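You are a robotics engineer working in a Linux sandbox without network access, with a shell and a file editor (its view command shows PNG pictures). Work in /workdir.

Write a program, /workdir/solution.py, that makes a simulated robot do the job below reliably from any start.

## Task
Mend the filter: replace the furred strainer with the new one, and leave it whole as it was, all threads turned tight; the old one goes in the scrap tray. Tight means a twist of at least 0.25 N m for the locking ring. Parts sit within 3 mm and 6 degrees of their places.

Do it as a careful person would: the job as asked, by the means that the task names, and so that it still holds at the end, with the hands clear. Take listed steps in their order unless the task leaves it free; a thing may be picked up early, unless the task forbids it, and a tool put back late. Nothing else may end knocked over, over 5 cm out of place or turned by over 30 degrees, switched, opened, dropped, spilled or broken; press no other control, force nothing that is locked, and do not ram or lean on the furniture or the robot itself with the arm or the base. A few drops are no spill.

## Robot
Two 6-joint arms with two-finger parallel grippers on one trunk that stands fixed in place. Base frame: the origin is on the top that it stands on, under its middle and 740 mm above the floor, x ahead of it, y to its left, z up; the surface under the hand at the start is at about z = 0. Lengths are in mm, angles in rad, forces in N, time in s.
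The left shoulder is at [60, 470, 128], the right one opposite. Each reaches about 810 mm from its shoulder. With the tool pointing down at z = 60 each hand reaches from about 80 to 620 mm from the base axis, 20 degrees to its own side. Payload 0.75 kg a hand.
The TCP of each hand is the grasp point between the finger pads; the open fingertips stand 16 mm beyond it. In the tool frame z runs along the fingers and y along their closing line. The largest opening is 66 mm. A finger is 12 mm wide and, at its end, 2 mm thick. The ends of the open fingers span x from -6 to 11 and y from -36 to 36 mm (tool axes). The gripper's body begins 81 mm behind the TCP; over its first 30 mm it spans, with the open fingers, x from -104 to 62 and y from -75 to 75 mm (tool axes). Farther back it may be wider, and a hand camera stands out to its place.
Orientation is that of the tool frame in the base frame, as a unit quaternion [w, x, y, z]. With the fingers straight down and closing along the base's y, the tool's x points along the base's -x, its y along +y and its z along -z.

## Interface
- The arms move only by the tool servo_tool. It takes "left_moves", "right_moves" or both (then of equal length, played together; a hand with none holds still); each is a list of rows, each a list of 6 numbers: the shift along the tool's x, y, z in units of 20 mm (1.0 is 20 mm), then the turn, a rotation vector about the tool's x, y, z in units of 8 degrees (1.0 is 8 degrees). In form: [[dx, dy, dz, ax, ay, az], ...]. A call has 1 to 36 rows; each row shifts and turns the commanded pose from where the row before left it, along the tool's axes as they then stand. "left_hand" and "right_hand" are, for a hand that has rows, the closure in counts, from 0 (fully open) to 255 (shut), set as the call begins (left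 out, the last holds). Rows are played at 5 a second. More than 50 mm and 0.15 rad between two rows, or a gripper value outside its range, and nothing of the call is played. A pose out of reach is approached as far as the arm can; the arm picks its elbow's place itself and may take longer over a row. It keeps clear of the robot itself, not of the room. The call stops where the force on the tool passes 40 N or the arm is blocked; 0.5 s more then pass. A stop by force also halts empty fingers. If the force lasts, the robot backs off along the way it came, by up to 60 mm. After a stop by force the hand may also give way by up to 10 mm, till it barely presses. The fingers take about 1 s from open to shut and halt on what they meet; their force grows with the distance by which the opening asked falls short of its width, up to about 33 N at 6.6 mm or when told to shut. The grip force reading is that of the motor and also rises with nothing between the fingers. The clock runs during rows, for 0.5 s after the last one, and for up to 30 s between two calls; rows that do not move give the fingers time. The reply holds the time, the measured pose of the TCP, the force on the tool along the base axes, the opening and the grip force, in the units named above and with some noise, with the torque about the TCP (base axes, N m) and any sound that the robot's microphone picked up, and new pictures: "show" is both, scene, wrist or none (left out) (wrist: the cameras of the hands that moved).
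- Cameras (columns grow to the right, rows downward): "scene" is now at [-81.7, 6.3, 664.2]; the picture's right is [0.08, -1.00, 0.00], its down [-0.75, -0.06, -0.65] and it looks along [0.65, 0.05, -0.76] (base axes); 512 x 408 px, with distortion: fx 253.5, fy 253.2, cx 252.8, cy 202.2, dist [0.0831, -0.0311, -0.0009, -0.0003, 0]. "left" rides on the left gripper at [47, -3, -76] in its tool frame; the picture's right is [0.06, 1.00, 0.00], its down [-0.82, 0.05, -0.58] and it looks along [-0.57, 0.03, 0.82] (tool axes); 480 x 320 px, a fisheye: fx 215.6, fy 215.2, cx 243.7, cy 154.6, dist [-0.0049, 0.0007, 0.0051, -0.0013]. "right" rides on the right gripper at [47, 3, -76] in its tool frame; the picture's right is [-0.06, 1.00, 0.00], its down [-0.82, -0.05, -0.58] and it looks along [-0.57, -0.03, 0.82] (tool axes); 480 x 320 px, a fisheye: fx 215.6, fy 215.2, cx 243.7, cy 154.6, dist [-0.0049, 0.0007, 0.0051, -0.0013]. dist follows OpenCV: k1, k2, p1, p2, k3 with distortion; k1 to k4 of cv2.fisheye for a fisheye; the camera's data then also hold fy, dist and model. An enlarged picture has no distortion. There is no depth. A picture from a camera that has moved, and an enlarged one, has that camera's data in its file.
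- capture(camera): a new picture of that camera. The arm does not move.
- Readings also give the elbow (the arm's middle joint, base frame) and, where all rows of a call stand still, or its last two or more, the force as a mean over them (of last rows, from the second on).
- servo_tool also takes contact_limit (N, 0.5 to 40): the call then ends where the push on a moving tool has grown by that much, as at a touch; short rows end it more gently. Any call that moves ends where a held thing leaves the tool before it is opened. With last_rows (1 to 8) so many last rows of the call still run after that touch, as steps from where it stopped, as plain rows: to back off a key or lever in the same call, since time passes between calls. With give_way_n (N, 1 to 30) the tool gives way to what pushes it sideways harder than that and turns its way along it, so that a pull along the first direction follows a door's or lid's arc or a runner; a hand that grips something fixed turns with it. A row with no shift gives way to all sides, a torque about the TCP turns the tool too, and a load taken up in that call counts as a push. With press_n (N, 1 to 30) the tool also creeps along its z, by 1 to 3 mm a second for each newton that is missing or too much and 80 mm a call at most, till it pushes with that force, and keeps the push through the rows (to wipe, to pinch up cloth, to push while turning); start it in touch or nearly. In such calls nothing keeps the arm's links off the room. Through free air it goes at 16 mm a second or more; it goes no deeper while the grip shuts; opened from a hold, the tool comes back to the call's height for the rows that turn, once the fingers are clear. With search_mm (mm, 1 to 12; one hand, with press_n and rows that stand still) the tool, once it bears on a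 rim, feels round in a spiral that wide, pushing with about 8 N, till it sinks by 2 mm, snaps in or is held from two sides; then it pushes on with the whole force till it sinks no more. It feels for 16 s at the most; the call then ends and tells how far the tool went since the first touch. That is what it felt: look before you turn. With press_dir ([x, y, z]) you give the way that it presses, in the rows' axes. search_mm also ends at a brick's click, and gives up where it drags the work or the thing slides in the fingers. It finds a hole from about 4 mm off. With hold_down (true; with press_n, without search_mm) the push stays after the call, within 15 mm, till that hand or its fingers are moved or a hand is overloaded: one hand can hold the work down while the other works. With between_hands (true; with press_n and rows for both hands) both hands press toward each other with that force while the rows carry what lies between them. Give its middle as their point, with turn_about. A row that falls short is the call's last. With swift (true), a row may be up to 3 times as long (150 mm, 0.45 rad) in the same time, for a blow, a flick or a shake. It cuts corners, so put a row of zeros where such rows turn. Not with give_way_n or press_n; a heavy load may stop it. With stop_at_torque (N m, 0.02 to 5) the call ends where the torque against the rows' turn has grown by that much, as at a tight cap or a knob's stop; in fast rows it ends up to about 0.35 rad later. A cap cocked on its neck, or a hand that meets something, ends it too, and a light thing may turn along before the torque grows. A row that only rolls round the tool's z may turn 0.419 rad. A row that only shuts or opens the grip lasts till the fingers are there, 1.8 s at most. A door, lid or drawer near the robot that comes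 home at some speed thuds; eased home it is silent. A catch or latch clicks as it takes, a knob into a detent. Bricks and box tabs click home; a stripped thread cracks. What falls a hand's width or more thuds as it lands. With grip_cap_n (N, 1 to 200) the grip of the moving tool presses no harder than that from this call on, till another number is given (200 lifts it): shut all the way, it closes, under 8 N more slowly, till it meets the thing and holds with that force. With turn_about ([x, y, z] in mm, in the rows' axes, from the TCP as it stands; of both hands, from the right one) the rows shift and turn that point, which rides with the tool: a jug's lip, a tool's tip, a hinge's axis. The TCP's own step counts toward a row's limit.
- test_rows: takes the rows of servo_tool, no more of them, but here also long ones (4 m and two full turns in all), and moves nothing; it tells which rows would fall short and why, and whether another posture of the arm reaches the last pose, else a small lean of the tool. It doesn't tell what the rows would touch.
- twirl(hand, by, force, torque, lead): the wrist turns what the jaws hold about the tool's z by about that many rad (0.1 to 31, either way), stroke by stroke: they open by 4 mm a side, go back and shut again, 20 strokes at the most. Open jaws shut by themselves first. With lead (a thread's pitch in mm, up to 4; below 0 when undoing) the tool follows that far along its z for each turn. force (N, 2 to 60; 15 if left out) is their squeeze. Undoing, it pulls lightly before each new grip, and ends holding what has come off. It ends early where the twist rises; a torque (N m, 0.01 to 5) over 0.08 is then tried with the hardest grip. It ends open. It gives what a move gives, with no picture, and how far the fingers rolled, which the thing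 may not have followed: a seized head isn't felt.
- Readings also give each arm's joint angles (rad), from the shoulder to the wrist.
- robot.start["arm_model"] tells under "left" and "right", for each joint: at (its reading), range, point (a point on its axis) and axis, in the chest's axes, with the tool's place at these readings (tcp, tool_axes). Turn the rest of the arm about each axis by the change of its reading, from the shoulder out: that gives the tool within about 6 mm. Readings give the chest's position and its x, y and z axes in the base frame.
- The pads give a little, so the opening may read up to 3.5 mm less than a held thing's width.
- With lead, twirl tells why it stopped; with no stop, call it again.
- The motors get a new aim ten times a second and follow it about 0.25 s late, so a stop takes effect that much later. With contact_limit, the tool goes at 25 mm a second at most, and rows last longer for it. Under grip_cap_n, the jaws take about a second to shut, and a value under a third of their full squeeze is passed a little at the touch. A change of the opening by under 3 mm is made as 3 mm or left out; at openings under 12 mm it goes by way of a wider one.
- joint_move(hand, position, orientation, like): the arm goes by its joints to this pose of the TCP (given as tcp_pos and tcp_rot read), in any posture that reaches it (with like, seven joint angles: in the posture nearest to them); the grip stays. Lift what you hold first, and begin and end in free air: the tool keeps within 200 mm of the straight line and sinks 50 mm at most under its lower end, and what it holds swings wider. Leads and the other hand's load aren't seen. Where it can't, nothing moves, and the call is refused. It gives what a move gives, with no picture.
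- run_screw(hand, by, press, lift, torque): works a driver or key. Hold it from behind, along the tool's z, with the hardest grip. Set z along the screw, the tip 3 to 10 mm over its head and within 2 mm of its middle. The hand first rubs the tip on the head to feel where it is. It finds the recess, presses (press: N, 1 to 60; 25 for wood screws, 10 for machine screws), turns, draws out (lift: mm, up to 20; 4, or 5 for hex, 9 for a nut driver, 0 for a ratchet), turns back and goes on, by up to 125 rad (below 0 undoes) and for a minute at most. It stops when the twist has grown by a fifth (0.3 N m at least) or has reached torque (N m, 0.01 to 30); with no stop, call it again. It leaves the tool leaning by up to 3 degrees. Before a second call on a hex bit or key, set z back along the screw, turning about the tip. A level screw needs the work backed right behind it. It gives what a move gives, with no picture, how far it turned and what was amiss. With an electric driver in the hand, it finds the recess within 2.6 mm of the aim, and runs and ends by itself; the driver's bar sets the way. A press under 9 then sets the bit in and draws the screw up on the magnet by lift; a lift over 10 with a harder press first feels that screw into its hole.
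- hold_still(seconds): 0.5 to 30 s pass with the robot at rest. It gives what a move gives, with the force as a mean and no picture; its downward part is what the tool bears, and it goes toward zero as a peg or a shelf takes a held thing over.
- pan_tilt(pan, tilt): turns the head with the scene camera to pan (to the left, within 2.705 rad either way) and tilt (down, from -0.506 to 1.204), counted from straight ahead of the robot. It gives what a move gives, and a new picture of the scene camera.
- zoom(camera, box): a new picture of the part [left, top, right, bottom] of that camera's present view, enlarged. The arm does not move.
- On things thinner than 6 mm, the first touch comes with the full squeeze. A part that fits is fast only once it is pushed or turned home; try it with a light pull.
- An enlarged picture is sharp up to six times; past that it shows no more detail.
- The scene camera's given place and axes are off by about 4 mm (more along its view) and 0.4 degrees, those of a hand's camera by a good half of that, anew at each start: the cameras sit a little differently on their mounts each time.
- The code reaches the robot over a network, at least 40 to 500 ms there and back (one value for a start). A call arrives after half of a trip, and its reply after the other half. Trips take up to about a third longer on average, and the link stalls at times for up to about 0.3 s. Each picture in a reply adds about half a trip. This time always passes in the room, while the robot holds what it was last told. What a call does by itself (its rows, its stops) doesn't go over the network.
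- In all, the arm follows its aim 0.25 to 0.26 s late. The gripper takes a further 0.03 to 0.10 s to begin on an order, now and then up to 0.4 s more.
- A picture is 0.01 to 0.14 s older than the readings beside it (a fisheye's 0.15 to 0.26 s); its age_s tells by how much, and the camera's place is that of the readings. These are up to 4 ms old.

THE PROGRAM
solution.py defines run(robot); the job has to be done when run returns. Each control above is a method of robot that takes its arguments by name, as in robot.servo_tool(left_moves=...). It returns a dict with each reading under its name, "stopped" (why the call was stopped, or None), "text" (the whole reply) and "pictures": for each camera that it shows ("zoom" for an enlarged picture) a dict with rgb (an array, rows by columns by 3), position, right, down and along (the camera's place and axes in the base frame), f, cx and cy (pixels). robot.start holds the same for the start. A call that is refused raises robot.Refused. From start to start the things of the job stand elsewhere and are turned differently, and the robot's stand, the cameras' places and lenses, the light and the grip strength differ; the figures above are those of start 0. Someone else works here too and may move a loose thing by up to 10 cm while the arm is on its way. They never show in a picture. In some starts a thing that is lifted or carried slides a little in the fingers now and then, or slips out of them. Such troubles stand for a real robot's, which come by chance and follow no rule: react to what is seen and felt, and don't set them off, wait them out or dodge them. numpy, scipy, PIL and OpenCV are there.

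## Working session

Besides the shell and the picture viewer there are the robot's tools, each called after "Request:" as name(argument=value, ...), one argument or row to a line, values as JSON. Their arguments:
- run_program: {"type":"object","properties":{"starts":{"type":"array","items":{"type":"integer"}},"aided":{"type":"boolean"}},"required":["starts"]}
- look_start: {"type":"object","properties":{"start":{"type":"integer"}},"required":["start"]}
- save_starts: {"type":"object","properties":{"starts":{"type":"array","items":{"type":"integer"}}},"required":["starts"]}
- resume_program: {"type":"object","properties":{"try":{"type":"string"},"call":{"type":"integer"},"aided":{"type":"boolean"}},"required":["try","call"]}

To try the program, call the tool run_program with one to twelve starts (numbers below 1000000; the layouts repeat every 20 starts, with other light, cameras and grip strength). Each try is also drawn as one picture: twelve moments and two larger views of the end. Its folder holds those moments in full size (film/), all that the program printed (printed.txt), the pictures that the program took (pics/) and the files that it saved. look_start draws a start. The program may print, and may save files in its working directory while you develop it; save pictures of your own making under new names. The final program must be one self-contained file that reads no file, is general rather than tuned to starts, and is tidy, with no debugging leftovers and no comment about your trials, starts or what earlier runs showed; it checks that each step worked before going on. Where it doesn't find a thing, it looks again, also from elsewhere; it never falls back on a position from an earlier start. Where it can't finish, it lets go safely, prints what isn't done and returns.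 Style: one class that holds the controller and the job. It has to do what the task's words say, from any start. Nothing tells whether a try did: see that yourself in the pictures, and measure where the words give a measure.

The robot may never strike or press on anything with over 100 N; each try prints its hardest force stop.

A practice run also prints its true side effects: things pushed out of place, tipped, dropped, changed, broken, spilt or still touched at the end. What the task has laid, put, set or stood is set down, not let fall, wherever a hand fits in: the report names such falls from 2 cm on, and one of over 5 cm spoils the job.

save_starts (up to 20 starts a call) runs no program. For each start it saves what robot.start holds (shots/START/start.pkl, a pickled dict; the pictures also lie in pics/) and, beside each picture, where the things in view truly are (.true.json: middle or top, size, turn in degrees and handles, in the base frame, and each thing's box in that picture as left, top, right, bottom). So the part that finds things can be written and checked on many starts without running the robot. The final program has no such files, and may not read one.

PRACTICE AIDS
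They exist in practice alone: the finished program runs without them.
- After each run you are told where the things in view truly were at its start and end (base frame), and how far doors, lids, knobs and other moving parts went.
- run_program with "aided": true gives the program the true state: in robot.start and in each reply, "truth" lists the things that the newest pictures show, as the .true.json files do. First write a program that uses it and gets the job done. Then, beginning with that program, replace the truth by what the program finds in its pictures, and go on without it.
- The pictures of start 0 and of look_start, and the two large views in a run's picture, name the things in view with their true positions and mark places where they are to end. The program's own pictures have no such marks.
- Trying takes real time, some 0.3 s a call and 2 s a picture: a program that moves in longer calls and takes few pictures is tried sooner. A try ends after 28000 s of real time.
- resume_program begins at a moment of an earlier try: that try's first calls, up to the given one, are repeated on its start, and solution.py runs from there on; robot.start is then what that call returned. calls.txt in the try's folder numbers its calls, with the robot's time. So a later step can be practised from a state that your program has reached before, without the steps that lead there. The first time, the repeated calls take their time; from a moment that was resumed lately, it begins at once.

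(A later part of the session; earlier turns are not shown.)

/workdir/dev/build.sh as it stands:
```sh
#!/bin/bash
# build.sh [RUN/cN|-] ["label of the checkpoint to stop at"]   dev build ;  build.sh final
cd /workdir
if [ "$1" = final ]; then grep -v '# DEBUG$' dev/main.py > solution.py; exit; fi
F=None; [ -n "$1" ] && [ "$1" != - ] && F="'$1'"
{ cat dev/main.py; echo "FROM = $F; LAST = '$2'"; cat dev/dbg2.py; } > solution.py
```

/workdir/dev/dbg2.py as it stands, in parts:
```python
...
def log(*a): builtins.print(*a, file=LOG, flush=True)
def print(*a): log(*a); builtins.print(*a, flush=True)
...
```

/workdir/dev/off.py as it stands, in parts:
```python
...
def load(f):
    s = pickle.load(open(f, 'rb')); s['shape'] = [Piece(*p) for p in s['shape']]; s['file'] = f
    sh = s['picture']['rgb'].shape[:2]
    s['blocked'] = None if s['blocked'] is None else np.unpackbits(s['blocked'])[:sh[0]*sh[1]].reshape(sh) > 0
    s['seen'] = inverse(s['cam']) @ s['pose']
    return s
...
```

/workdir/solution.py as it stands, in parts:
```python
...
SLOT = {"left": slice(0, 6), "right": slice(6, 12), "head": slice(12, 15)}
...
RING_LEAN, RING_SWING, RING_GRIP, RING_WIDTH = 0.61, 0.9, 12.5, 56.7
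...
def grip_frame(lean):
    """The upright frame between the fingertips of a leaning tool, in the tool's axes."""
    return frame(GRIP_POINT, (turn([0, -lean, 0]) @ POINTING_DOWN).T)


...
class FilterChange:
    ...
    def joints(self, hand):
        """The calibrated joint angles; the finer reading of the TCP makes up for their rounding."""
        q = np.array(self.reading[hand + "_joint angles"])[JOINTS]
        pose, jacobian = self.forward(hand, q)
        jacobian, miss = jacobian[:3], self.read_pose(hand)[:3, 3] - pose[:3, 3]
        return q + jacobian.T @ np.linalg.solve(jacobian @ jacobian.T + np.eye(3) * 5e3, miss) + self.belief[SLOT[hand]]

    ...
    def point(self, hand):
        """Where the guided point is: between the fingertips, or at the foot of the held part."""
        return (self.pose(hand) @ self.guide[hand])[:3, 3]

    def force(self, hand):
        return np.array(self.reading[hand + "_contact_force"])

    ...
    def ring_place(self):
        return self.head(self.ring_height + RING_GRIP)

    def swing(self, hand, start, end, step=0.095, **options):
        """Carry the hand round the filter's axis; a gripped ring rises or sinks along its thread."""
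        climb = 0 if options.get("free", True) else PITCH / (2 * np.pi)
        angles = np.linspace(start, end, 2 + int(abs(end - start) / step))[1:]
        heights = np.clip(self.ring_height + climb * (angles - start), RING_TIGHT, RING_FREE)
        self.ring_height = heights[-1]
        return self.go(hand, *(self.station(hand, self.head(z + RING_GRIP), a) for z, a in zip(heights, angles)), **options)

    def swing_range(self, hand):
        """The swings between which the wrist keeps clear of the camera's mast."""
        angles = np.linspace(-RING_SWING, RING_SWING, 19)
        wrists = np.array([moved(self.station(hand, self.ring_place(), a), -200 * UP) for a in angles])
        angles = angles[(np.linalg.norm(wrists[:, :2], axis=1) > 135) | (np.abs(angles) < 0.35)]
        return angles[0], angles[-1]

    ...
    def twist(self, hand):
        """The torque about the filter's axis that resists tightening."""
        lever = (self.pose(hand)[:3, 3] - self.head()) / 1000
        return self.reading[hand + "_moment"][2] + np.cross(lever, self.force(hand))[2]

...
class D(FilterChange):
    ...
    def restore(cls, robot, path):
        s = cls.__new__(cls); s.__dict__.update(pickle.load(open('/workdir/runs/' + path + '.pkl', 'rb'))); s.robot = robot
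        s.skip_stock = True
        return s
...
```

```bash
cd /workdir; grep -v 'surprise\|settle' runs/032_start44/log.txt | cut -c1-200 | sed -n 1,130p
```

```text
CHECKPOINT c0 call 0 clock 0.0 real 0 ===== stock
[9] sight scene blue [ -7.03  -7.45 -14.08   0.43  -0.09   8.57] [0.22 0.62 1.05 0.27 0.28 0.17] 0.95 n 1 dbg/009_1.jpg
      part filter [319.7   46.7  -14.08] tilt [0.42 0.12] err [  2.96  -6.22 -14.58] true tilt 0
[11] sight scene red [ -6.64  -6.06 -14.49   0.1   -0.33   4.37] [0.51 0.64 1.34 0.34 0.34 0.18] 0.69 n 1 dbg/011_2.jpg
      part scrap tray [ 296.25 -226.46  -14.49] tilt [ 0.12 -0.33] err [  4.28  -8.53 -14.99] true tilt 0
[13] sight scene white [-3.63 -4.14 -1.32  0.18 -0.01  1.09] [1.78 1.51 3.53 0.26 0.29 2.56] 1.0 n 1 dbg/013_3.jpg
      part new strainer [224.37 265.86  -1.32] tilt [-0.01 -0.18] err [-2.64 -9.26 -5.32] true tilt 0
STOCK ['old strainer', 'cap', 'bowl'] {'scrap tray': array([ 296.25, -226.46,    4.  ]), 'new strainer': array([224.37, 265.86,   2.  ])} {'left': None, 'right': None}
CHECKPOINT c1 call 13 clock 14.3 real 20 ===== unscrew
[15] mount left [-1.47 -0.78  2.41 -0.01  0.    0.04] 1.0 dbg/015_4.jpg
[17] sight left blue [ 9.03 12.95 -1.2   2.99 -0.6   1.57] [0.38 0.16 0.69 0.27 0.43 0.21] 1.0 n 1 dbg/017_5.jpg
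      head [319.34  49.42] yaw 123.2 err [ 2.34 -3.58] 0.2 off [  7.71   7.69  -6.47 -46.92  -9.87 -17.75]
[19] sight left blue [-0.19 -2.6  -1.76  0.08  0.    0.19] [0.27 0.17 0.62 0.21 0.38 0.17] 0.97 n 1 dbg/019_6.jpg
      head [315.85  50.78] yaw 123.5 err [-1.15 -2.22] 0.5 off [ 23.15  -2.79   0.82 -55.69  -6.45   3.3 ]
[21] sight left blue [-0.94 -1.95  1.06  0.07  0.28  0.18] [0.46 0.11 0.36 0.17 0.31 0.16] 0.81 n 1 dbg/021_7.jpg
      head [314.89  51.77] yaw 123.6 err [-2.11 -1.23] 0.6 off [ 29.87  -4.2    3.23 -61.32  -2.6   11.35]
[24] sight left blue [ 4.02  1.22  0.43 -0.11 -0.61 -0.23] [0.12 0.13 0.24 0.18 0.15 0.15] 0.99 n 1 dbg/024_8.jpg
      head [318.33  52.28] yaw 123.3 err [ 1.33 -0.72] 0.3 off [ 19.39   7.41 -10.39 -52.4   -1.3   -6.86]
[26] sight left blue [ 2.92 -0.87 -1.73  0.09 -0.43  0.41] [0.11 0.13 0.3  0.15 0.13 0.17] 1.0 n 1 dbg/026_9.jpg
      head [316.36  53.54] yaw 123.4 err [-0.64  0.54] 0.4 off [ 24.61   1.59  -4.91 -59.19  -6.1   -0.74]
[28] sight left blue [-0.64  0.04  0.54  0.18  0.09  0.08] [0.43 0.11 0.29 0.12 0.14 0.15] 1.0 n 1 dbg/028_10.jpg
      head [316.66  54.01] yaw 123.3 err [-0.34  1.01] 0.3 off [ 24.52   0.97  -2.74 -61.63  -6.03  -2.  ]
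[32] sight left blue [ 0.4  -0.39 -0.16 -0.08  0.   -0.06] [0.11 0.12 0.24 0.16 0.12 0.14] 0.97 n 1 dbg/032_11.jpg
      head [316.47  54.35] yaw 123.3 err [-0.53  1.35] 0.3 off [ 24.66   0.49  -2.14 -60.2   -6.08  -1.81]
[37] stroke ring 45.6 p [-0.47  1.   -1.76] F [-1.7  3.   0. ] tw -0.15 56.6 T ring 47.0 46.0 head [317.0, 53.0] -57.0
[40] sight left blue [ 0.59  0.43  0.09 -0.03 -0.01 -0.26] [0.1  0.14 0.23 0.17 0.12 0.17] 0.97 n 1 dbg/040_12.jpg
      head [316.16  54.52] yaw 123.1 err [-0.84  1.52] 0.1 off [ 24.08   1.14  -2.73 -59.6   -6.3   -1.73]
[42] stroke ring 46.1 p [-0.29  1.21 -0.63] F [-4.   7.4  1.4] tw -0.09 57.2 T ring 151.0 46.0 head [316.0, 54.0] -57.0
[45] sight left blue [ 0.12 -0.35  0.32  0.02  0.01 -0.4 ] [0.12 0.15 0.2  0.16 0.12 0.17] 0.97 n 1 dbg/045_13.jpg
      head [316.33  54.81] yaw 122.7 err [0.33 0.81] -0.3 off [ 24.3    1.54  -2.43 -59.67  -6.92  -1.82]
[50] stroke ring 46.7 p [-0.03  1.02  0.19] F [-3.7  6.4  1.2] tw -0.12 56.4 T ring -105.0 47.0 head [316.0, 54.0] -57.0
[53] sight left blue [ 1.21 -0.42 -0.13  0.04 -0.05 -0.22] [0.12 0.15 0.2  0.16 0.12 0.17] 0.97 n 1 dbg/053_14.jpg
      head [316.15  55.7 ] yaw 122.5 err [0.15 1.7 ] -0.5 off [ 24.85   1.41  -2.79 -59.91  -7.77  -1.71]
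[56] stroke ring 47.3 p [-2.02  0.28  0.22] F [-3.2  7.3  0.4] tw -0.16 56.6 T ring 1.0 47.0 head [316.0, 55.0] -57.0
[59] sight left blue [ 0.72  0.45 -0.26 -0.02 -0.02  0.15] [0.11 0.15 0.21 0.18 0.12 0.18] 0.97 n 1 dbg/059_15.jpg
      head [315.66  55.93] yaw 122.7 err [-0.34  0.93] -0.3 off [ 24.47   1.34  -3.38 -59.54  -7.59  -1.46]
[61] stroke ring 47.9 p [-0.56  0.63 -1.05] F [-4.3  9.5  0.6] tw -0.18 57.2 T ring 105.0 48.0 head [315.0, 55.0] -57.0
[64] sight left blue [ 0.39  0.05 -0.4   0.02 -0.03 -0.01] [0.12 0.16 0.22 0.17 0.13 0.18] 0.97 n 1 dbg/064_16.jpg
      head [315.49  56.17] yaw 122.7 err [0.49 1.17] -0.3 off [ 24.52   0.54  -3.47 -59.89  -7.54  -1.07]
[68] stroke ring 48.4 p [-0.45  0.76 -0.55] F [-0.9  4.9  0.2] tw -0.15 56.4 T ring -151.0 48.0 head [315.0, 56.0] -57.0
[71] sight left blue [ 0.47 -0.24  0.67  0.01  0.08  0.07] [0.12 0.15 0.21 0.17 0.12 0.17] 0.97 n 1 dbg/071_17.jpg
      head [315.22  56.85] yaw 122.7 err [0.22 0.85] -0.3 off [ 24.84   1.43  -2.98 -60.39  -7.82  -0.85]
[74] stroke ring 49.0 p [-0.01  0.23 -0.9 ] F [-2.3  7.5 -0.2] tw -0.14 56.8 T ring -45.0 49.0 head [315.0, 56.0] -57.0
[77] sight left blue [ 0.17  0.16 -0.29  0.02 -0.03  0.11] [0.11 0.15 0.21 0.17 0.12 0.17] 0.97 n 1 dbg/077_18.jpg
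      head [315.11  56.87] yaw 122.9 err [0.11 0.87] -0.1 off [ 24.8    0.91  -3.12 -60.64  -7.78  -0.8 ]
[82] stroke ring 49.6 p [-0.85  0.8  -0.8 ] F [-2.9  6.3  0.8] tw -0.12 57.2 T ring 59.0 50.0 head [315.0, 56.0] -57.0
[85] sight left blue [ 0.18  0.28  0.5  -0.03  0.   -0.07] [0.1  0.13 0.22 0.17 0.11 0.17] 0.98 n 1 dbg/085_19.jpg
      head [315.01  56.77] yaw 122.8 err [0.01 0.77] -0.2 off [ 24.4    2.24  -3.41 -59.62  -8.42  -1.43]
[87] stroke ring 50.2 p [-0.69  1.17 -1.43] F [-4.3  7.3 -0.2] tw -0.16 56.2 T ring 163.0 50.0 head [315.0, 57.0] -57.0
[90] sight left blue [ 0.88 -0.38 -0.01 -0.04 -0.06  0.2 ] [0.1  0.14 0.2  0.15 0.1  0.17] 0.97 n 1 dbg/090_20.jpg
      head [314.93  57.15] yaw 123.0 err [-0.07  0.15] 0.0 off [ 24.71   2.93  -4.22 -58.29  -8.98  -2.01]
[92] stroke ring 50.7 p [-1.35  0.59 -1.88] F [-4.4  8.9 -0.4] tw -0.17 56.8 T ring -92.0 51.0 head [315.0, 57.0] -57.0
[95] sight left blue [ 0.22 -0.19  0.14  0.01 -0.02  0.19] [0.11 0.15 0.2  0.15 0.11 0.19] 0.98 n 1 dbg/095_21.jpg
      head [314.98  57.24] yaw 123.2 err [-0.02  0.24] 0.2 off [ 24.98   3.37  -4.46 -58.04  -9.37  -2.5 ]
[100] stroke ring 51.0 p [-1.64  0.29 -0.78] F [-3.2  4.8  0.8] tw -0.06 57.0 T ring 13.0 51.0 head [315.0, 57.0] -57.0
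[103] sight left blue [ 0.3  -0.18 -0.   -0.05  0.08 -0.16] [0.11 0.17 0.2  0.14 0.1  0.18] 0.98 n 1 dbg/103_22.jpg
      head [314.68  57.71] yaw 123.1 err [-0.32  0.71] 0.1 off [ 24.93   3.28  -4.22 -57.94  -8.53  -1.43]
[105] stroke ring 51.0 p [-4.16 -1.94 -1.66] F [-1.1  5.5 -0.3] tw -1.03 56.4 T ring 68.0 51.0 head [312.0, 55.0] 10.0
[109] sight left blue [-1.29  4.12  2.26  0.22  0.48 -0.13] [0.32 0.26 0.51 0.22 0.2  0.51] 0.6 n 1 dbg/109_23.jpg
[110] sight left blue [-0.51  4.08  1.   -0.06  0.16 -3.8 ] [0.39 0.46 0.88 0.41 0.42 0.56] 0.5 n 2 dbg/110_24.jpg
Trouble: the filter is not where it was.
CHECKPOINT c2 call 110 clock 225.4 real 493 ===== stock
[119] sight scene blue [  2.89  -1.96 -12.05  -0.01   0.66  -0.96] [0.63 0.11 1.04 0.31 0.23 0.13] 0.91 n 1 dbg/119_25.jpg
      part filter [313.22  48.65 -12.05] tilt [0.65 0.14] err [  1.62  -6.26 -12.55] true tilt 0
[120] sight scene dark [ 0.24 -0.02 -1.52 -0.15 -0.85  0.  ] [0.77 0.13 1.11 0.15 0.35 0.06] 0.89 n 1 dbg/120_26.jpg
      part bowl [314.05  48.8   40.43] tilt [-0.22  0.13] err [  0.86  -6.09 -13.57] true tilt 0
[122] sight scene red [ -6.65  -5.96 -14.41   0.13  -0.26   4.34] [0.48 0.59 1.23 0.32 0.33 0.17] 0.71 n 1 dbg/122_27.jpg
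      part scrap tray [ 296.16 -226.48  -14.41] tilt [ 0.15 -0.25] err [  4.19  -8.53 -14.91] true tilt 0
[124] sight scene white [-3.73 -4.14 -1.34  0.18 -0.   -1.41] [1.78 1.51 3.53 0.27 0.28 2.55] 1.0 n 1 dbg/124_28.jpg
      part new strainer [224.27 265.86  -1.34] tilt [-0.   -0.18] err [-2.73 -9.27 -5.34] true tilt 0
STOCK ['old strainer', 'cap', 'bowl'] {'scrap tray': array([ 296.16, -226.48,    4.  ]), 'new strainer': array([224.27, 265.86,   2.  ])} {'left': None, 'right': None}
[126] sight scene blue [  2.86  -1.96 -11.98   0.     0.67  -0.96] [0.63 0.11 1.04 0.32 0.24 0.13] 0.91 n 1 dbg/126_29.jpg
[127] sight scene rust [0. 0. 0. 0. 0. 0.] [1.   1.   4.   1.71 1.71 0.06] 0.0 n 0 dbg/127_30.jpg
[128] sight scene white [ 0.44  0.14  4.95 -0.78  0.43  0.  ] [0.93 0.31 1.53 0.45 1.66 0.06] 0.46 n 1 dbg/128_31.jpg
[129] sight scene blue [-0.14  0.12 -0.98 -0.13 -0.22  0.  ] [0.9  0.18 1.16 1.15 1.55 0.06] 0.98 n 1 dbg/129_32.jpg
[130] sight scene dark [ 0.09 -0.02 -1.72 -0.16 -0.69  0.  ] [0.79 0.14 1.11 0.15 0.33 0.06] 0.89 n 1 dbg/130_33.jpg
['old', 'cap', 'bow'] old 0.00 z0, new 0.46 z5, cap 0.98 z-1, bow 0.89 z-2
CHECKPOINT c3 call 130 clock 235.7 real 515 ===== remove bowl
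[132] sight left blue [-1.16  5.35 -2.73  0.13  0.05  0.17] [0.1  0.12 0.31 0.25 0.14 0.15] 0.93 n 1 dbg/132_34.jpg
      head [311.18  53.65] yaw 10.6 err [-0.82 -1.35] -0.4 off [ 24.87  -0.77  -7.06 -57.86  -4.18  -1.99]
[134] sight left blue [ 2.08 -2.03  2.33 -0.46 -0.14  0.18] [0.09 0.12 0.29 0.21 0.12 0.12] 0.86 n 1 dbg/134_35.jpg
      head [312.08  54.11] yaw 10.9 err [ 0.08 -0.89] -0.1 off [ 25.77   2.26  -5.59 -59.03  -0.27   0.56]
[136] sight left blue [-0.71  2.19 -1.11  0.15  0.05 -0.02] [0.09 0.11 0.24 0.16 0.1  0.12] 0.93 n 1 dbg/136_36.jpg
      head [311.8   54.22] yaw 10.9 err [-0.2  -0.78] -0.1 off [ 26.33   4.4  -11.93 -59.14   1.04   1.19]
[141] take bowl 39.0 [ 0.4 -3.4 -0.5] 
[142] lift 3 [-0.59  0.84  2.26] [-0.6  0.1 -2.9] 
[143] lift 7 [-0.44  0.7   6.1 ] [ 0.7 -1.6 -6.6] 
[144] lift 12 [-1.16  2.09  6.48] [  1.1  -2.7 -11.2] 
Trouble: the bowl is stuck.
CHECKPOINT c4 call 147 clock 256.2 real 542 ===== stock
[156] sight scene blue [  2.84  -1.93 -11.96  -0.     0.67  -0.97] [0.63 0.11 1.04 0.32 0.23 0.13] 0.91 n 1 dbg/156_37.jpg
      part filter [313.17  48.68 -11.96] tilt [0.66 0.13] err [  1.58  -6.24 -12.46] true tilt 0
[158] sight scene red [ -6.65  -5.98 -14.42   0.12  -0.26   4.34] [0.48 0.59 1.23 0.32 0.33 0.17] 0.71 n 1 dbg/158_38.jpg
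      part scrap tray [ 296.17 -226.47  -14.42] tilt [ 0.14 -0.25] err [  4.2   -8.53 -14.92] true tilt 0
[160] sight scene white [-3.58 -4.02 -1.53  0.2  -0.02 -1.31] [1.78 1.51 3.54 0.27 0.29 2.57] 1.0 n 1 dbg/160_39.jpg
      part new strainer [224.42 265.98  -1.53] tilt [-0.02 -0.2 ] err [-2.6  -9.16 -5.53] true tilt 0
STOCK ['old strainer', 'cap', 'bowl'] {'scrap tray': array([ 296.17, -226.47,    4.  ]), 'new strainer': array([224.42, 265.98,   2.  ])} {'left': None, 'right': None}
CHECKPOINT c5 call 160 clock 266.0 real 557 ===== unscrew
[162] sight left blue [-2.23  2.67  0.49 -0.1   0.1  -0.06] [0.1  0.17 0.27 0.16 0.11 0.16] 0.9 n 1 dbg/162_40.jpg
      head [310.27  51.65] yaw 10.2 err [-1.73 -3.35] -0.8 off [ 26.06   3.37  -9.69 -58.31   0.77  -3.93]
[165] sight left blue [ 1.31  2.76  1.51  0.21 -0.02  0.12] [0.11 0.13 0.23 0.16 0.12 0.14] 0.88 n 1 dbg/165_41.jpg
      head [311.28  52.11] yaw 9.9 err [-0.72 -2.89] -1.1 off [ 26.75  10.98 -15.43 -52.93   1.74 -14.53]
[167] sight left blue [ 0.14  2.48 -1.3   0.53  0.11  0.19] [0.3  0.14 0.34 0.13 0.16 0.23] 0.94 n 1 dbg/167_42.jpg
      head [311.7   52.28] yaw 10.2 err [-0.3  -2.72] -0.8 off [ 27.53  10.07 -16.89 -56.68  -1.86  -6.45]
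[169] sight left blue [-0.23 -0.7   0.64 -0.16  0.09  0.07] [0.09 0.13 0.21 0.12 0.09 0.12] 0.87 n 1 dbg/169_43.jpg
      head [311.84  52.37] yaw 10.2 err [-0.16 -2.63] -0.8 off [ 27.14  10.66 -16.19 -58.76  -1.09  -7.47]
[173] sight left blue [ 0.46  0.88  0.09  0.05 -0.08 -0.19] [0.1  0.13 0.2  0.13 0.11 0.15] 0.81 n 1 dbg/173_44.jpg
      head [311.33  52.96] yaw 10.1 err [-0.67 -2.04] -0.9 off [ 28.08   9.52 -13.49 -56.    -3.14  -7.58]
[177] stroke ring 50.1 p [-2.35  0.7  -3.21] F [-4.   6.2  0.2] tw -0.13 56.2 T ring 159.0 51.0 head [312.0, 55.0] 11.0
[180] sight left blue [ 0.69  0.04 -0.05 -0.04  0.01  0.11] [0.1  0.12 0.19 0.13 0.12 0.15] 0.84 n 1 dbg/180_45.jpg
      head [311.57  53.23] yaw 10.2 err [-0.43 -1.77] -0.8 off [ 28.78   8.77 -12.68 -56.78  -3.07  -7.02]
[182] stroke ring 50.6 p [-1.61  0.15 -1.54] F [-4.2  5.7  0.9] tw -0.13 57.2 T ring -97.0 51.0 head [312.0, 55.0] 11.0
[185] sight left blue [-0.14  0.03 -0.4   0.04  0.05 -0.04] [0.1  0.12 0.19 0.14 0.12 0.16] 0.9 n 1 dbg/185_46.jpg
      head [311.61  53.17] yaw 10.1 err [-0.39 -1.83] -0.9 off [ 28.74   8.02 -12.81 -57.06  -3.27  -7.02]
[187] stroke ring 51.0 p [-0.81  1.09 -0.85] F [-3.   6.1 -0.6] tw -0.06 56.2 T ring 5.0 51.0 head [312.0, 56.0] 11.0
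[190] sight left blue [-0.04  0.98  0.23 -0.01 -0.16  0.17] [0.1  0.12 0.19 0.14 0.11 0.16] 0.93 n 1 dbg/190_47.jpg
      head [311.12  53.79] yaw 10.4 err [-0.88 -2.21] -0.6 off [ 28.7    9.25 -13.43 -55.15  -2.47  -6.64]
[192] stroke ring 51.0 p [-0.02  1.13 -1.21] F [-2.1  4.6 -0.5] tw -0.09 56.8 T ring 109.0 51.0 head [312.0, 56.0] 11.0
[195] sight left blue [ 0.2   0.03  0.32  0.04  0.08 -0.14] [0.11 0.13 0.17 0.13 0.11 0.16] 0.97 n 1 dbg/195_48.jpg
      head [311.51  53.62] yaw 10.2 err [-0.49 -2.38] -0.8 off [ 29.    10.04 -13.76 -55.1   -3.67  -7.97]
[197] stroke ring 51.0 p [-0.75  0.81 -1.67] F [-2.4  4.6  0. ] tw -0.08 56.8 T ring -147.0 51.0 head [312.0, 56.0] 11.0
[201] sight left blue [-0.51 -0.01  1.9  -0.34  0.06  0.03] [0.1  0.14 0.21 0.14 0.09 0.17] 0.93 n 1 dbg/201_49.jpg
      head [310.7   54.86] yaw 10.0 err [-1.3  -1.14] -1.0 off [ 28.98  11.89 -11.95 -56.41  -2.2  -11.09]
[202] sight left dark [ 0.09 -0.17 -1.02  0.16  0.16 -0.  ] [0.22 0.28 0.57 0.91 0.8  0.06] 0.89 n 1 dbg/202_50.jpg
      part ring [310.79  54.69  49.98] tilt [ 0.16 -0.16] err [-1.19 -1.33 -1.52] true tilt 0
CHECKPOINT c6 call 202 clock 359.8 real 745 ===== remove bowl
[204] sight left blue [-1.28 -0.53 -3.63  0.15  0.22 -0.15] [0.1  0.13 0.37 0.12 0.1  0.14] 0.95 n 1 dbg/204_51.jpg
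      head [311.54  53.8 ] yaw 10.0 err [-0.46 -2.2 ] -1.0 off [ 28.08  10.74 -20.68 -59.6    3.99  -9.5 ]
[206] sight left blue [ 0.3  -2.35  1.2  -0.3  -0.09 -0.09] [0.09 0.12 0.27 0.12 0.09 0.12] 0.86 n 1 dbg/206_52.jpg
      head [311.77  53.67] yaw 10.0 err [-0.23 -2.33] -1.0 off [ 27.07  11.57 -19.06 -60.23   7.07  -8.89]
```

```bash
cd /workdir; sed -n 98,112p runs/032_start44/calls.txt; cat dev/x31.py; python3 - <<'EOF'
import pickle
s=pickle.load(open('runs/032_start44/sights/103.pkl','rb'))
for k,v in s['truth'].items(): print(k,v)
s=pickle.load(open('runs/032_start44/sights/109.pkl','rb'))
for k,v in s['truth'].items():
    if 'ring' in k or 'head' in k: print(k,v)
EOF
```

```text
98 199.3 s servo_tool
99 200.8 s servo_tool
100 206.4 s servo_tool
101 207.4 s servo_tool
102 212.8 s servo_tool
103 212.8 s zoom
104 214.6 s servo_tool
105 220.2 s servo_tool
106 221.2 s servo_tool
107 224.4 s servo_tool
108 225.4 s servo_tool
109 225.5 s zoom
110 225.6 s zoom
111 226.7 s servo_tool
112 227.5 s servo_tool

def run(robot):
    d = D.restore(robot, '029_start39/c2')
    d.reading = robot.start; hand = 'left'; d.ncall = 86
    d.aim[hand] = d.joints(hand) - d.belief[SLOT[hand]] + d.lag[hand][:, 0]
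    d.guide[hand] = grip_frame(RING_LEAN); d.ring_height = 50.7
    low, high = d.swing_range(hand)
    angles = np.linspace(low, high, 20)
    for a, b in zip([angles[0], *angles[8:-1]], angles[8:]):
        try: d.swing(hand, a, b, free=False)
        except RuntimeError as e: print(e); break
        r = d.reading; d.call('zoom', camera=hand, box=[100, 50, 400, 300]); t = d.truth['locking ring']
        print('%.2f' % b, d.force(hand), r[hand + '_moment'], 'p', d.point(hand) - d.ring_place(), r[hand + '_joint angles'], t['centre'], t['tilt'], t['yaw'])
inlet filter head {'name': 'inlet filter head', 'centre': [315.0, 57.0, 36.0], 'size': [140.0, 110.0, 71.0], 'yaw': -57.0, 'tilt': 0, 'foot_top_z': [0.0, 71.0]}
new strainer {'name': 'new strainer', 'centre': [227.0, 275.0, 43.0], 'size': [30.0, 30.0, 78.0], 'yaw': -102.0, 'tilt': 0, 'foot_top_z': [4.0, 82.0]}
centring cap {'name': 'centring cap', 'centre': [315.0, 57.0, 136.0], 'size': [26.0, 26.0, 15.0], 'yaw': -57.0, 'tilt': 0, 'foot_top_z': [128.0, 143.0]}
filter bowl {'name': 'filter bowl', 'centre': [315.0, 57.0, 103.0], 'size': [47.0, 47.0, 98.0], 'yaw': -56.0, 'tilt': 0, 'foot_top_z': [54.0, 152.0]}
locking ring {'name': 'locking ring', 'centre': [315.0, 57.0, 61.0], 'size': [58.0, 58.0, 19.0], 'yaw': -3.0, 'tilt': 0, 'foot_top_z': [51.0, 70.0]}
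furred strainer {'name': 'furred strainer', 'centre': [315.0, 57.0, 97.0], 'size': [30.0, 30.0, 78.0], 'yaw': -57.0, 'tilt': 0, 'foot_top_z': [58.0, 136.0]}
scrap {'name': 'scrap', 'top': [292.0, -218.0, 4.0], 'size': [154.0, 154.0], 'yaw': -84.0}
cartridge tray {'name': 'cartridge tray', 'centre': [297.0, 316.0, 7.0], 'size': [220.0, 240.0, 14.0], 'yaw': -102.0, 'tilt': 0, 'foot_top_z': [0.0, 14.0]}
scrap tray {'name': 'scrap tray', 'centre': [292.0, -218.0, 13.0], 'size': [160.0, 160.0, 25.0], 'yaw': -84.0, 'tilt': 0, 'foot_top_z': [0.0, 25.0]}
filter leaflet {'name': 'filter leaflet', 'centre': [555.0, 40.0, 133.0], 'size': [420.0, 193.0, 265.0], 'yaw': -90.0, 'tilt': 0, 'foot_top_z': [0.0, 265.0]}
inlet filter head {'name': 'inlet filter head', 'centre': [312.0, 55.0, 36.0], 'size': [140.0, 110.0, 71.0], 'yaw': 11.0, 'tilt': 0, 'foot_top_z': [0.0, 71.0]}
centring cap {'name': 'centring cap', 'centre': [312.0, 55.0, 136.0], 'size': [26.0, 26.0, 15.0], 'yaw': 10.0, 'tilt': 0, 'foot_top_z': [128.0, 143.0]}
locking ring {'name': 'locking ring', 'centre': [312.0, 55.0, 60.0], 'size': [58.0, 58.0, 19.0], 'yaw': 54.0, 'tilt': 0, 'foot_top_z': [51.0, 70.0]}
```

```bash
cd /workdir; python3 - <<'EOF'
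import glob,re,pickle,os
for r in sorted(glob.glob('runs/029_start*')+glob.glob('runs/032_start*')):
    L=open(r+'/log.txt').read().split('CHECKPOINT')
    seg=[s for s in L if s.split('\n')[0].endswith('unscrew')][0]
    pk=sorted(int(f[-7:-4]) for f in glob.glob(r+'/sights/*.pkl'))
    out=[]; h0=None
    for m in re.finditer(r'\[(\d+)\] stroke ring (\S+) p \[(.*?)\].*?tw (\S+) \S+ T ring (\S+) (\S+) head \[.*?\] (\S+)',seg):
        c=int(m.group(1)); n=[p for p in pk if p>c][0]; t=pickle.load(open(r+'/sights/%03d.pkl'%n,'rb'))['truth']
        rel=(float(m.group(5))-float(m.group(7))+180)%360-180
        d=(t['locking ring']['yaw']-t['inlet filter head']['yaw']-rel+180)%360-180
        out.append('%4.0f(%+3.0f z%+.0f %5s)'%(rel,d,float(m.group(3).split()[2]),m.group(4)))
    print(r[5:],len(out),' '.join(out[-5:]))
EOF
```

```text
029_start32 14 -161( +1 z+1 -0.13)  -68( -2 z+2 -0.10)   21( +1 z+2 -0.12)  114( +0 z+1 -0.12) -155( +0 z+1 -0.12)
029_start34 12  106( -1 z+1 -0.12) -150( -4 z+2 -0.15)  -51( +1 z+0 -0.15)   54( -5 z+1 -0.12)  153(-10 z+1 -0.09)
029_start35 15 -118( +0 z-2 -0.11)  -31( +0 z-2 -0.09)   55( +1 z-2 -0.09)  142( +0 z-2 -0.08) -133( +0 z-1 -0.09)
029_start36 12  115( +0 z+0 -0.16) -141( +0 z+1 -0.17)  -37( +0 z-0 -0.14)   68( +0 z+1 -0.08)  173( +0 z+1 -0.07)
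029_start37 13  161( +0 z+0 -0.16) -100( +0 z-1 -0.14)   -2( +1 z-2 -0.13)   96( +1 z-0 -0.09) -166( +0 z-1 -0.08)
029_start38 12  111( +1 z-2 -0.13) -144( -1 z-0 -0.09)  -41( +0 z-2 -0.12)   67( +1 z-1 -0.12)  170( -8 z-0 -0.07)
029_start39 10  -96( +0 z-0 -0.16)    9( +0 z+0 -0.12)  113( +0 z+0 -0.17) -143( +0 z+0 -0.17)  -39( +0 z-0 -0.13)
029_start40 12  110( +0 z+2 -0.11) -146( +0 z+1 -0.12)  -43( +0 z+0 -0.11)   61( +2 z+1 -0.07)  165( +0 z+2 -0.07)
029_start41 12  105( +0 z-2 -0.08) -152( +0 z-3 -0.11)  -47( -2 z-2 -0.11)   54( +0 z-2 -0.07)  156( -1 z-1 -0.02)
029_start42 12  112( +0 z+0 -0.10) -144( +0 z-0 -0.10)  -39( +0 z-0 -0.07)   64( +0 z+1 -0.10)  168( +0 z+3 -0.07)
029_start43 12  111( +0 z+1 -0.12) -146( +0 z-1 -0.13)  -42( +0 z-2 -0.17)   70( +0 z-0 -0.08)  177( +0 z-0 -0.12)
029_start44 12  119( +0 z-2 -0.12) -137( +0 z-2 -0.11)  -31( +0 z-1 -0.16)   73( +0 z-0 -0.10)  176( +0 z-1 -0.08)
032_start44 12  116( +0 z-1 -0.12) -140( +1 z-1 -0.16)  -35( +0 z-2 -0.17)   70(-16 z-1 -0.06)   58(-15 z-2 -1.03)
032_start45 12  110( +0 z-0 -0.16) -145( +0 z-2 -0.13)  -40( +0 z-1 -0.14)   63( +0 z-1 -0.12)  168( -2 z-1 -0.10)
032_start46 12  109( +1 z-1 -0.14) -146( -5 z-1 -0.16)  -47( -3 z-1 -0.15)   54( -3 z+1 -0.09)  154( -1 z-0 -0.12)
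032_start47 12  102( -1 z+0 -0.12) -155( +0 z+0 -0.11)  -52( -2 z+1 -0.12)   50( +0 z+0 -0.08)  157( -1 z-0 -0.10)
032_start48 15 -151( -5 z+0 -0.16)  -69( -4 z+1 -0.13)   12( -6 z+1 -0.12)   92( -2 z+0 -0.11)  177( +0 z+2 -0.06)
032_start49 14 -154( +0 z-1 -0.07)  -61( +0 z+1 -0.05)   31( +0 z-1 -0.00)  124( -1 z-1 -0.06) -146( +0 z+0 -0.04)
```

```bash
cd /workdir; cat > dev/x33.py <<'EOF'

def show(d, hand, tag):
    t = d.truth['locking ring']; u = d.truth['inlet filter head']; b = d.truth.get('filter bowl', t)
    print(tag, 'F', d.force(hand), 'tw %.2f' % d.twist(hand), 'p', d.point(hand) - d.ring_place(), d.reading[hand + '_opening'], 'ring', t['centre'], t['foot_top_z'][0], t['tilt'], t['yaw'], 'head', u['yaw'], u['centre'], 'bowl', b['yaw'])
def run(robot):
    d = D.restore(robot, '032_start44/c1')
    d.belief = pickle.load(open('/workdir/runs/032_start44/c2.pkl', 'rb'))['belief']
    e = pickle.load(open('/workdir/runs/032_start44/c2.pkl', 'rb'))
    d.mount, d.lag, d.registered = e['mount'], e['lag'], e['registered']
    d.reading = robot.start; hand = 'left'; d.ncall = 104
    for t in robot.start['truth']: d.truth[t['name']] = t
    d.aim[hand] = d.joints(hand) - d.belief[SLOT[hand]] + d.lag[hand][:, 0]
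    d.guide[hand] = grip_frame(RING_LEAN); d.ring_height = 51
    low, high = d.swing_range(hand)
    show(d, hand, 'begin')
    angles = np.linspace(low, high, 20)
    for a, b in zip(angles[:-1], angles[1:]):
        try: d.swing(hand, a, b, free=False)
        except RuntimeError as e: print(e); break
        show(d, hand, '%.2f' % b)
EOF
dev/build.sh - && cat dev/x33.py >> solution.py
```

```text
(no output)
```

Request:
resume_program(
  try="032_start44",
  call=104,
  aided=true,
)

```text
start 44: the program ran to its end; ended at 233 s after 19 calls; force stops 0; side effects: wf ring is still touched; wf bowl is still touched; picture: runs/033_start44/film.png
truly, at the start (base frame, mm): inlet filter head middle [317.0, 53.0, 36.0], turned -57.0 degrees; new strainer middle [227.0, 275.0, 43.0], turned -102.0 degrees; centring cap middle [317.0, 53.0, 136.0], turned -57.0 degrees; filter bowl middle [317.0, 53.0, 103.0], turned -57.0 degrees; locking ring middle [317.0, 53.0, 54.0], turned -57.0 degrees; furred strainer middle [317.0, 53.0, 97.0], turned -57.0 degrees; scrap top [292.0, -218.0, 4.0], turned -84.0 degrees; cartridge tray middle [297.0, 316.0, 7.0], turned -102.0 degrees; scrap tray middle [292.0, -218.0, 13.0], turned -84.0 degrees; filter leaflet middle [555.0, 40.0, 133.0], turned -90.0 degrees
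truly, at the end (base frame, mm): inlet filter head middle [310.0, 76.0, 36.0], turned -42.0 degrees; new strainer middle [227.0, 275.0, 43.0], turned -102.0 degrees; centring cap middle [316.0, 71.0, 137.0], turned -42.0 degrees; filter bowl middle [315.0, 72.0, 106.0], turned -18.0 degrees; locking ring middle [310.0, 75.0, 61.0], turned 57.0 degrees; furred strainer middle [313.0, 74.0, 98.0], turned -42.0 degrees; scrap top [292.0, -218.0, 4.0], turned -84.0 degrees; filter leaflet middle [555.0, 40.0, 133.0], turned -90.0 degrees; cartridge tray middle [297.0, 316.0, 7.0], turned -102.0 degrees; scrap tray middle [292.0, -218.0, 13.0], turned -84.0 degrees
71 F [ 6.1 -5.5 -0.1] tw -0.92 p [-0.23 -2.06 -0.61] 56.4 ring [315.0, 57.0, 61.0] 51.0 0 0.0 head -57.0 [315.0, 57.0, 36.0] bowl -57.0
-0.62 F [ 5.8 -5.2 -0.3] tw -0.88 p [-0.06 -2.85 -0.48] 56.6 ring [315.0, 58.0, 61.0] 51.0 0 1.0 head -56.0 [315.0, 58.0, 36.0] bowl -56.0
-0.52 F [ 6.2 -9.1 -0.3] tw -0.85 p [ 0.45 -3.73 -0.64] 56.6 ring [315.0, 59.0, 61.0] 51.0 0 2.0 head -55.0 [315.0, 59.0, 36.0] bowl -55.0
-0.43 F [ 7.2 -9.6  0.3] tw -0.56 p [ 1.7  -3.42 -0.59] 56.0 ring [315.0, 61.0, 61.0] 51.0 0 4.0 head -53.0 [315.0, 61.0, 36.0] bowl -54.0
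-0.33 F [ 6.5 -9.6  0. ] tw -0.54 p [ 2.65 -2.24 -0.64] 55.7 ring [314.0, 64.0, 61.0] 51.0 0 6.0 head -51.0 [314.0, 64.0, 36.0] bowl -52.0
-0.24 F [ 6.3 -8.1  0.4] tw -0.74 p [ 3.91 -3.05 -0.33] 55.7 ring [314.0, 65.0, 61.0] 51.0 0 7.0 head -50.0 [314.0, 65.0, 36.0] bowl -51.0
-0.14 F [  8.9 -11.4  -0.8] tw -0.26 p [ 6.08 -4.38  0.06] 54.0 ring [314.0, 66.0, 61.0] 51.0 0 7.0 head -50.0 [314.0, 66.0, 36.0] bowl -51.0
-0.05 F [ 8.  -7.1  0.2] tw -0.72 p [ 5.72 -0.33 -0.26] 53.4 ring [313.0, 71.0, 61.0] 51.0 0 10.0 head -47.0 [313.0, 71.0, 36.0] bowl -48.0
0.05 F [ 7.7 -6.6  0.1] tw -0.41 p [ 7.14  1.18 -0.14] 52.2 ring [312.0, 73.0, 61.0] 51.0 0 12.0 head -45.0 [312.0, 73.0, 36.0] bowl -46.0
0.14 F [-0.9  4.5 -0.4] tw -0.03 p [6.8  3.53 0.52] 51.7 ring [310.0, 75.0, 61.0] 52.0 0 15.0 head -42.0 [310.0, 76.0, 36.0] bowl -43.0
0.24 F [-3.5  9.3  5.3] tw -0.01 p [ 8.15  4.47 -0.52] 51.7 ring [310.0, 75.0, 61.0] 51.0 0 21.0 head -42.0 [310.0, 76.0, 36.0] bowl -42.0
0.33 F [-2.6  9.8  5. ] tw -0.06 p [ 9.61  6.14 -0.67] 51.5 ring [310.0, 75.0, 61.0] 51.0 0 27.0 head -42.0 [310.0, 76.0, 36.0] bowl -40.0
0.43 F [-4.  11.2  6. ] tw -0.09 p [10.92  7.21 -1.04] 51.3 ring [310.0, 75.0, 61.0] 51.0 0 31.0 head -42.0 [310.0, 76.0, 36.0] bowl -38.0
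0.52 F [-3.4 12.9  5.6] tw -0.11 p [12.26  8.86 -1.32] 51.1 ring [310.0, 75.0, 61.0] 51.0 0 36.0 head -42.0 [310.0, 76.0, 36.0] bowl -38.0
0.62 F [-2.3 12.7  5.1] tw -0.16 p [13.56 10.5  -1.43] 50.9 ring [310.0, 75.0, 61.0] 51.0 1 41.0 head -42.0 [310.0, 76.0, 36.0] bowl -34.0
0.71 F [-3.9 16.   7.6] tw -0.16 p [14.6  12.3  -1.22] 50.7 ring [310.0, 75.0, 61.0] 51.0 1 46.0 head -42.0 [310.0, 76.0, 36.0] bowl -29.0
0.81 F [-5.  18.1  7.3] tw -0.13 p [15.48 14.22 -1.09] 50.7 ring [310.0, 75.0, 61.0] 51.0 1 51.0 head -42.0 [310.0, 76.0, 36.0] bowl -24.0
0.90 F [-4.  17.3  7.1] tw -0.11 p [15.85 16.42 -1.53] 50.7 ring [310.0, 75.0, 61.0] 51.0 1 57.0 head -42.0 [310.0, 76.0, 36.0] bowl -18.0
```

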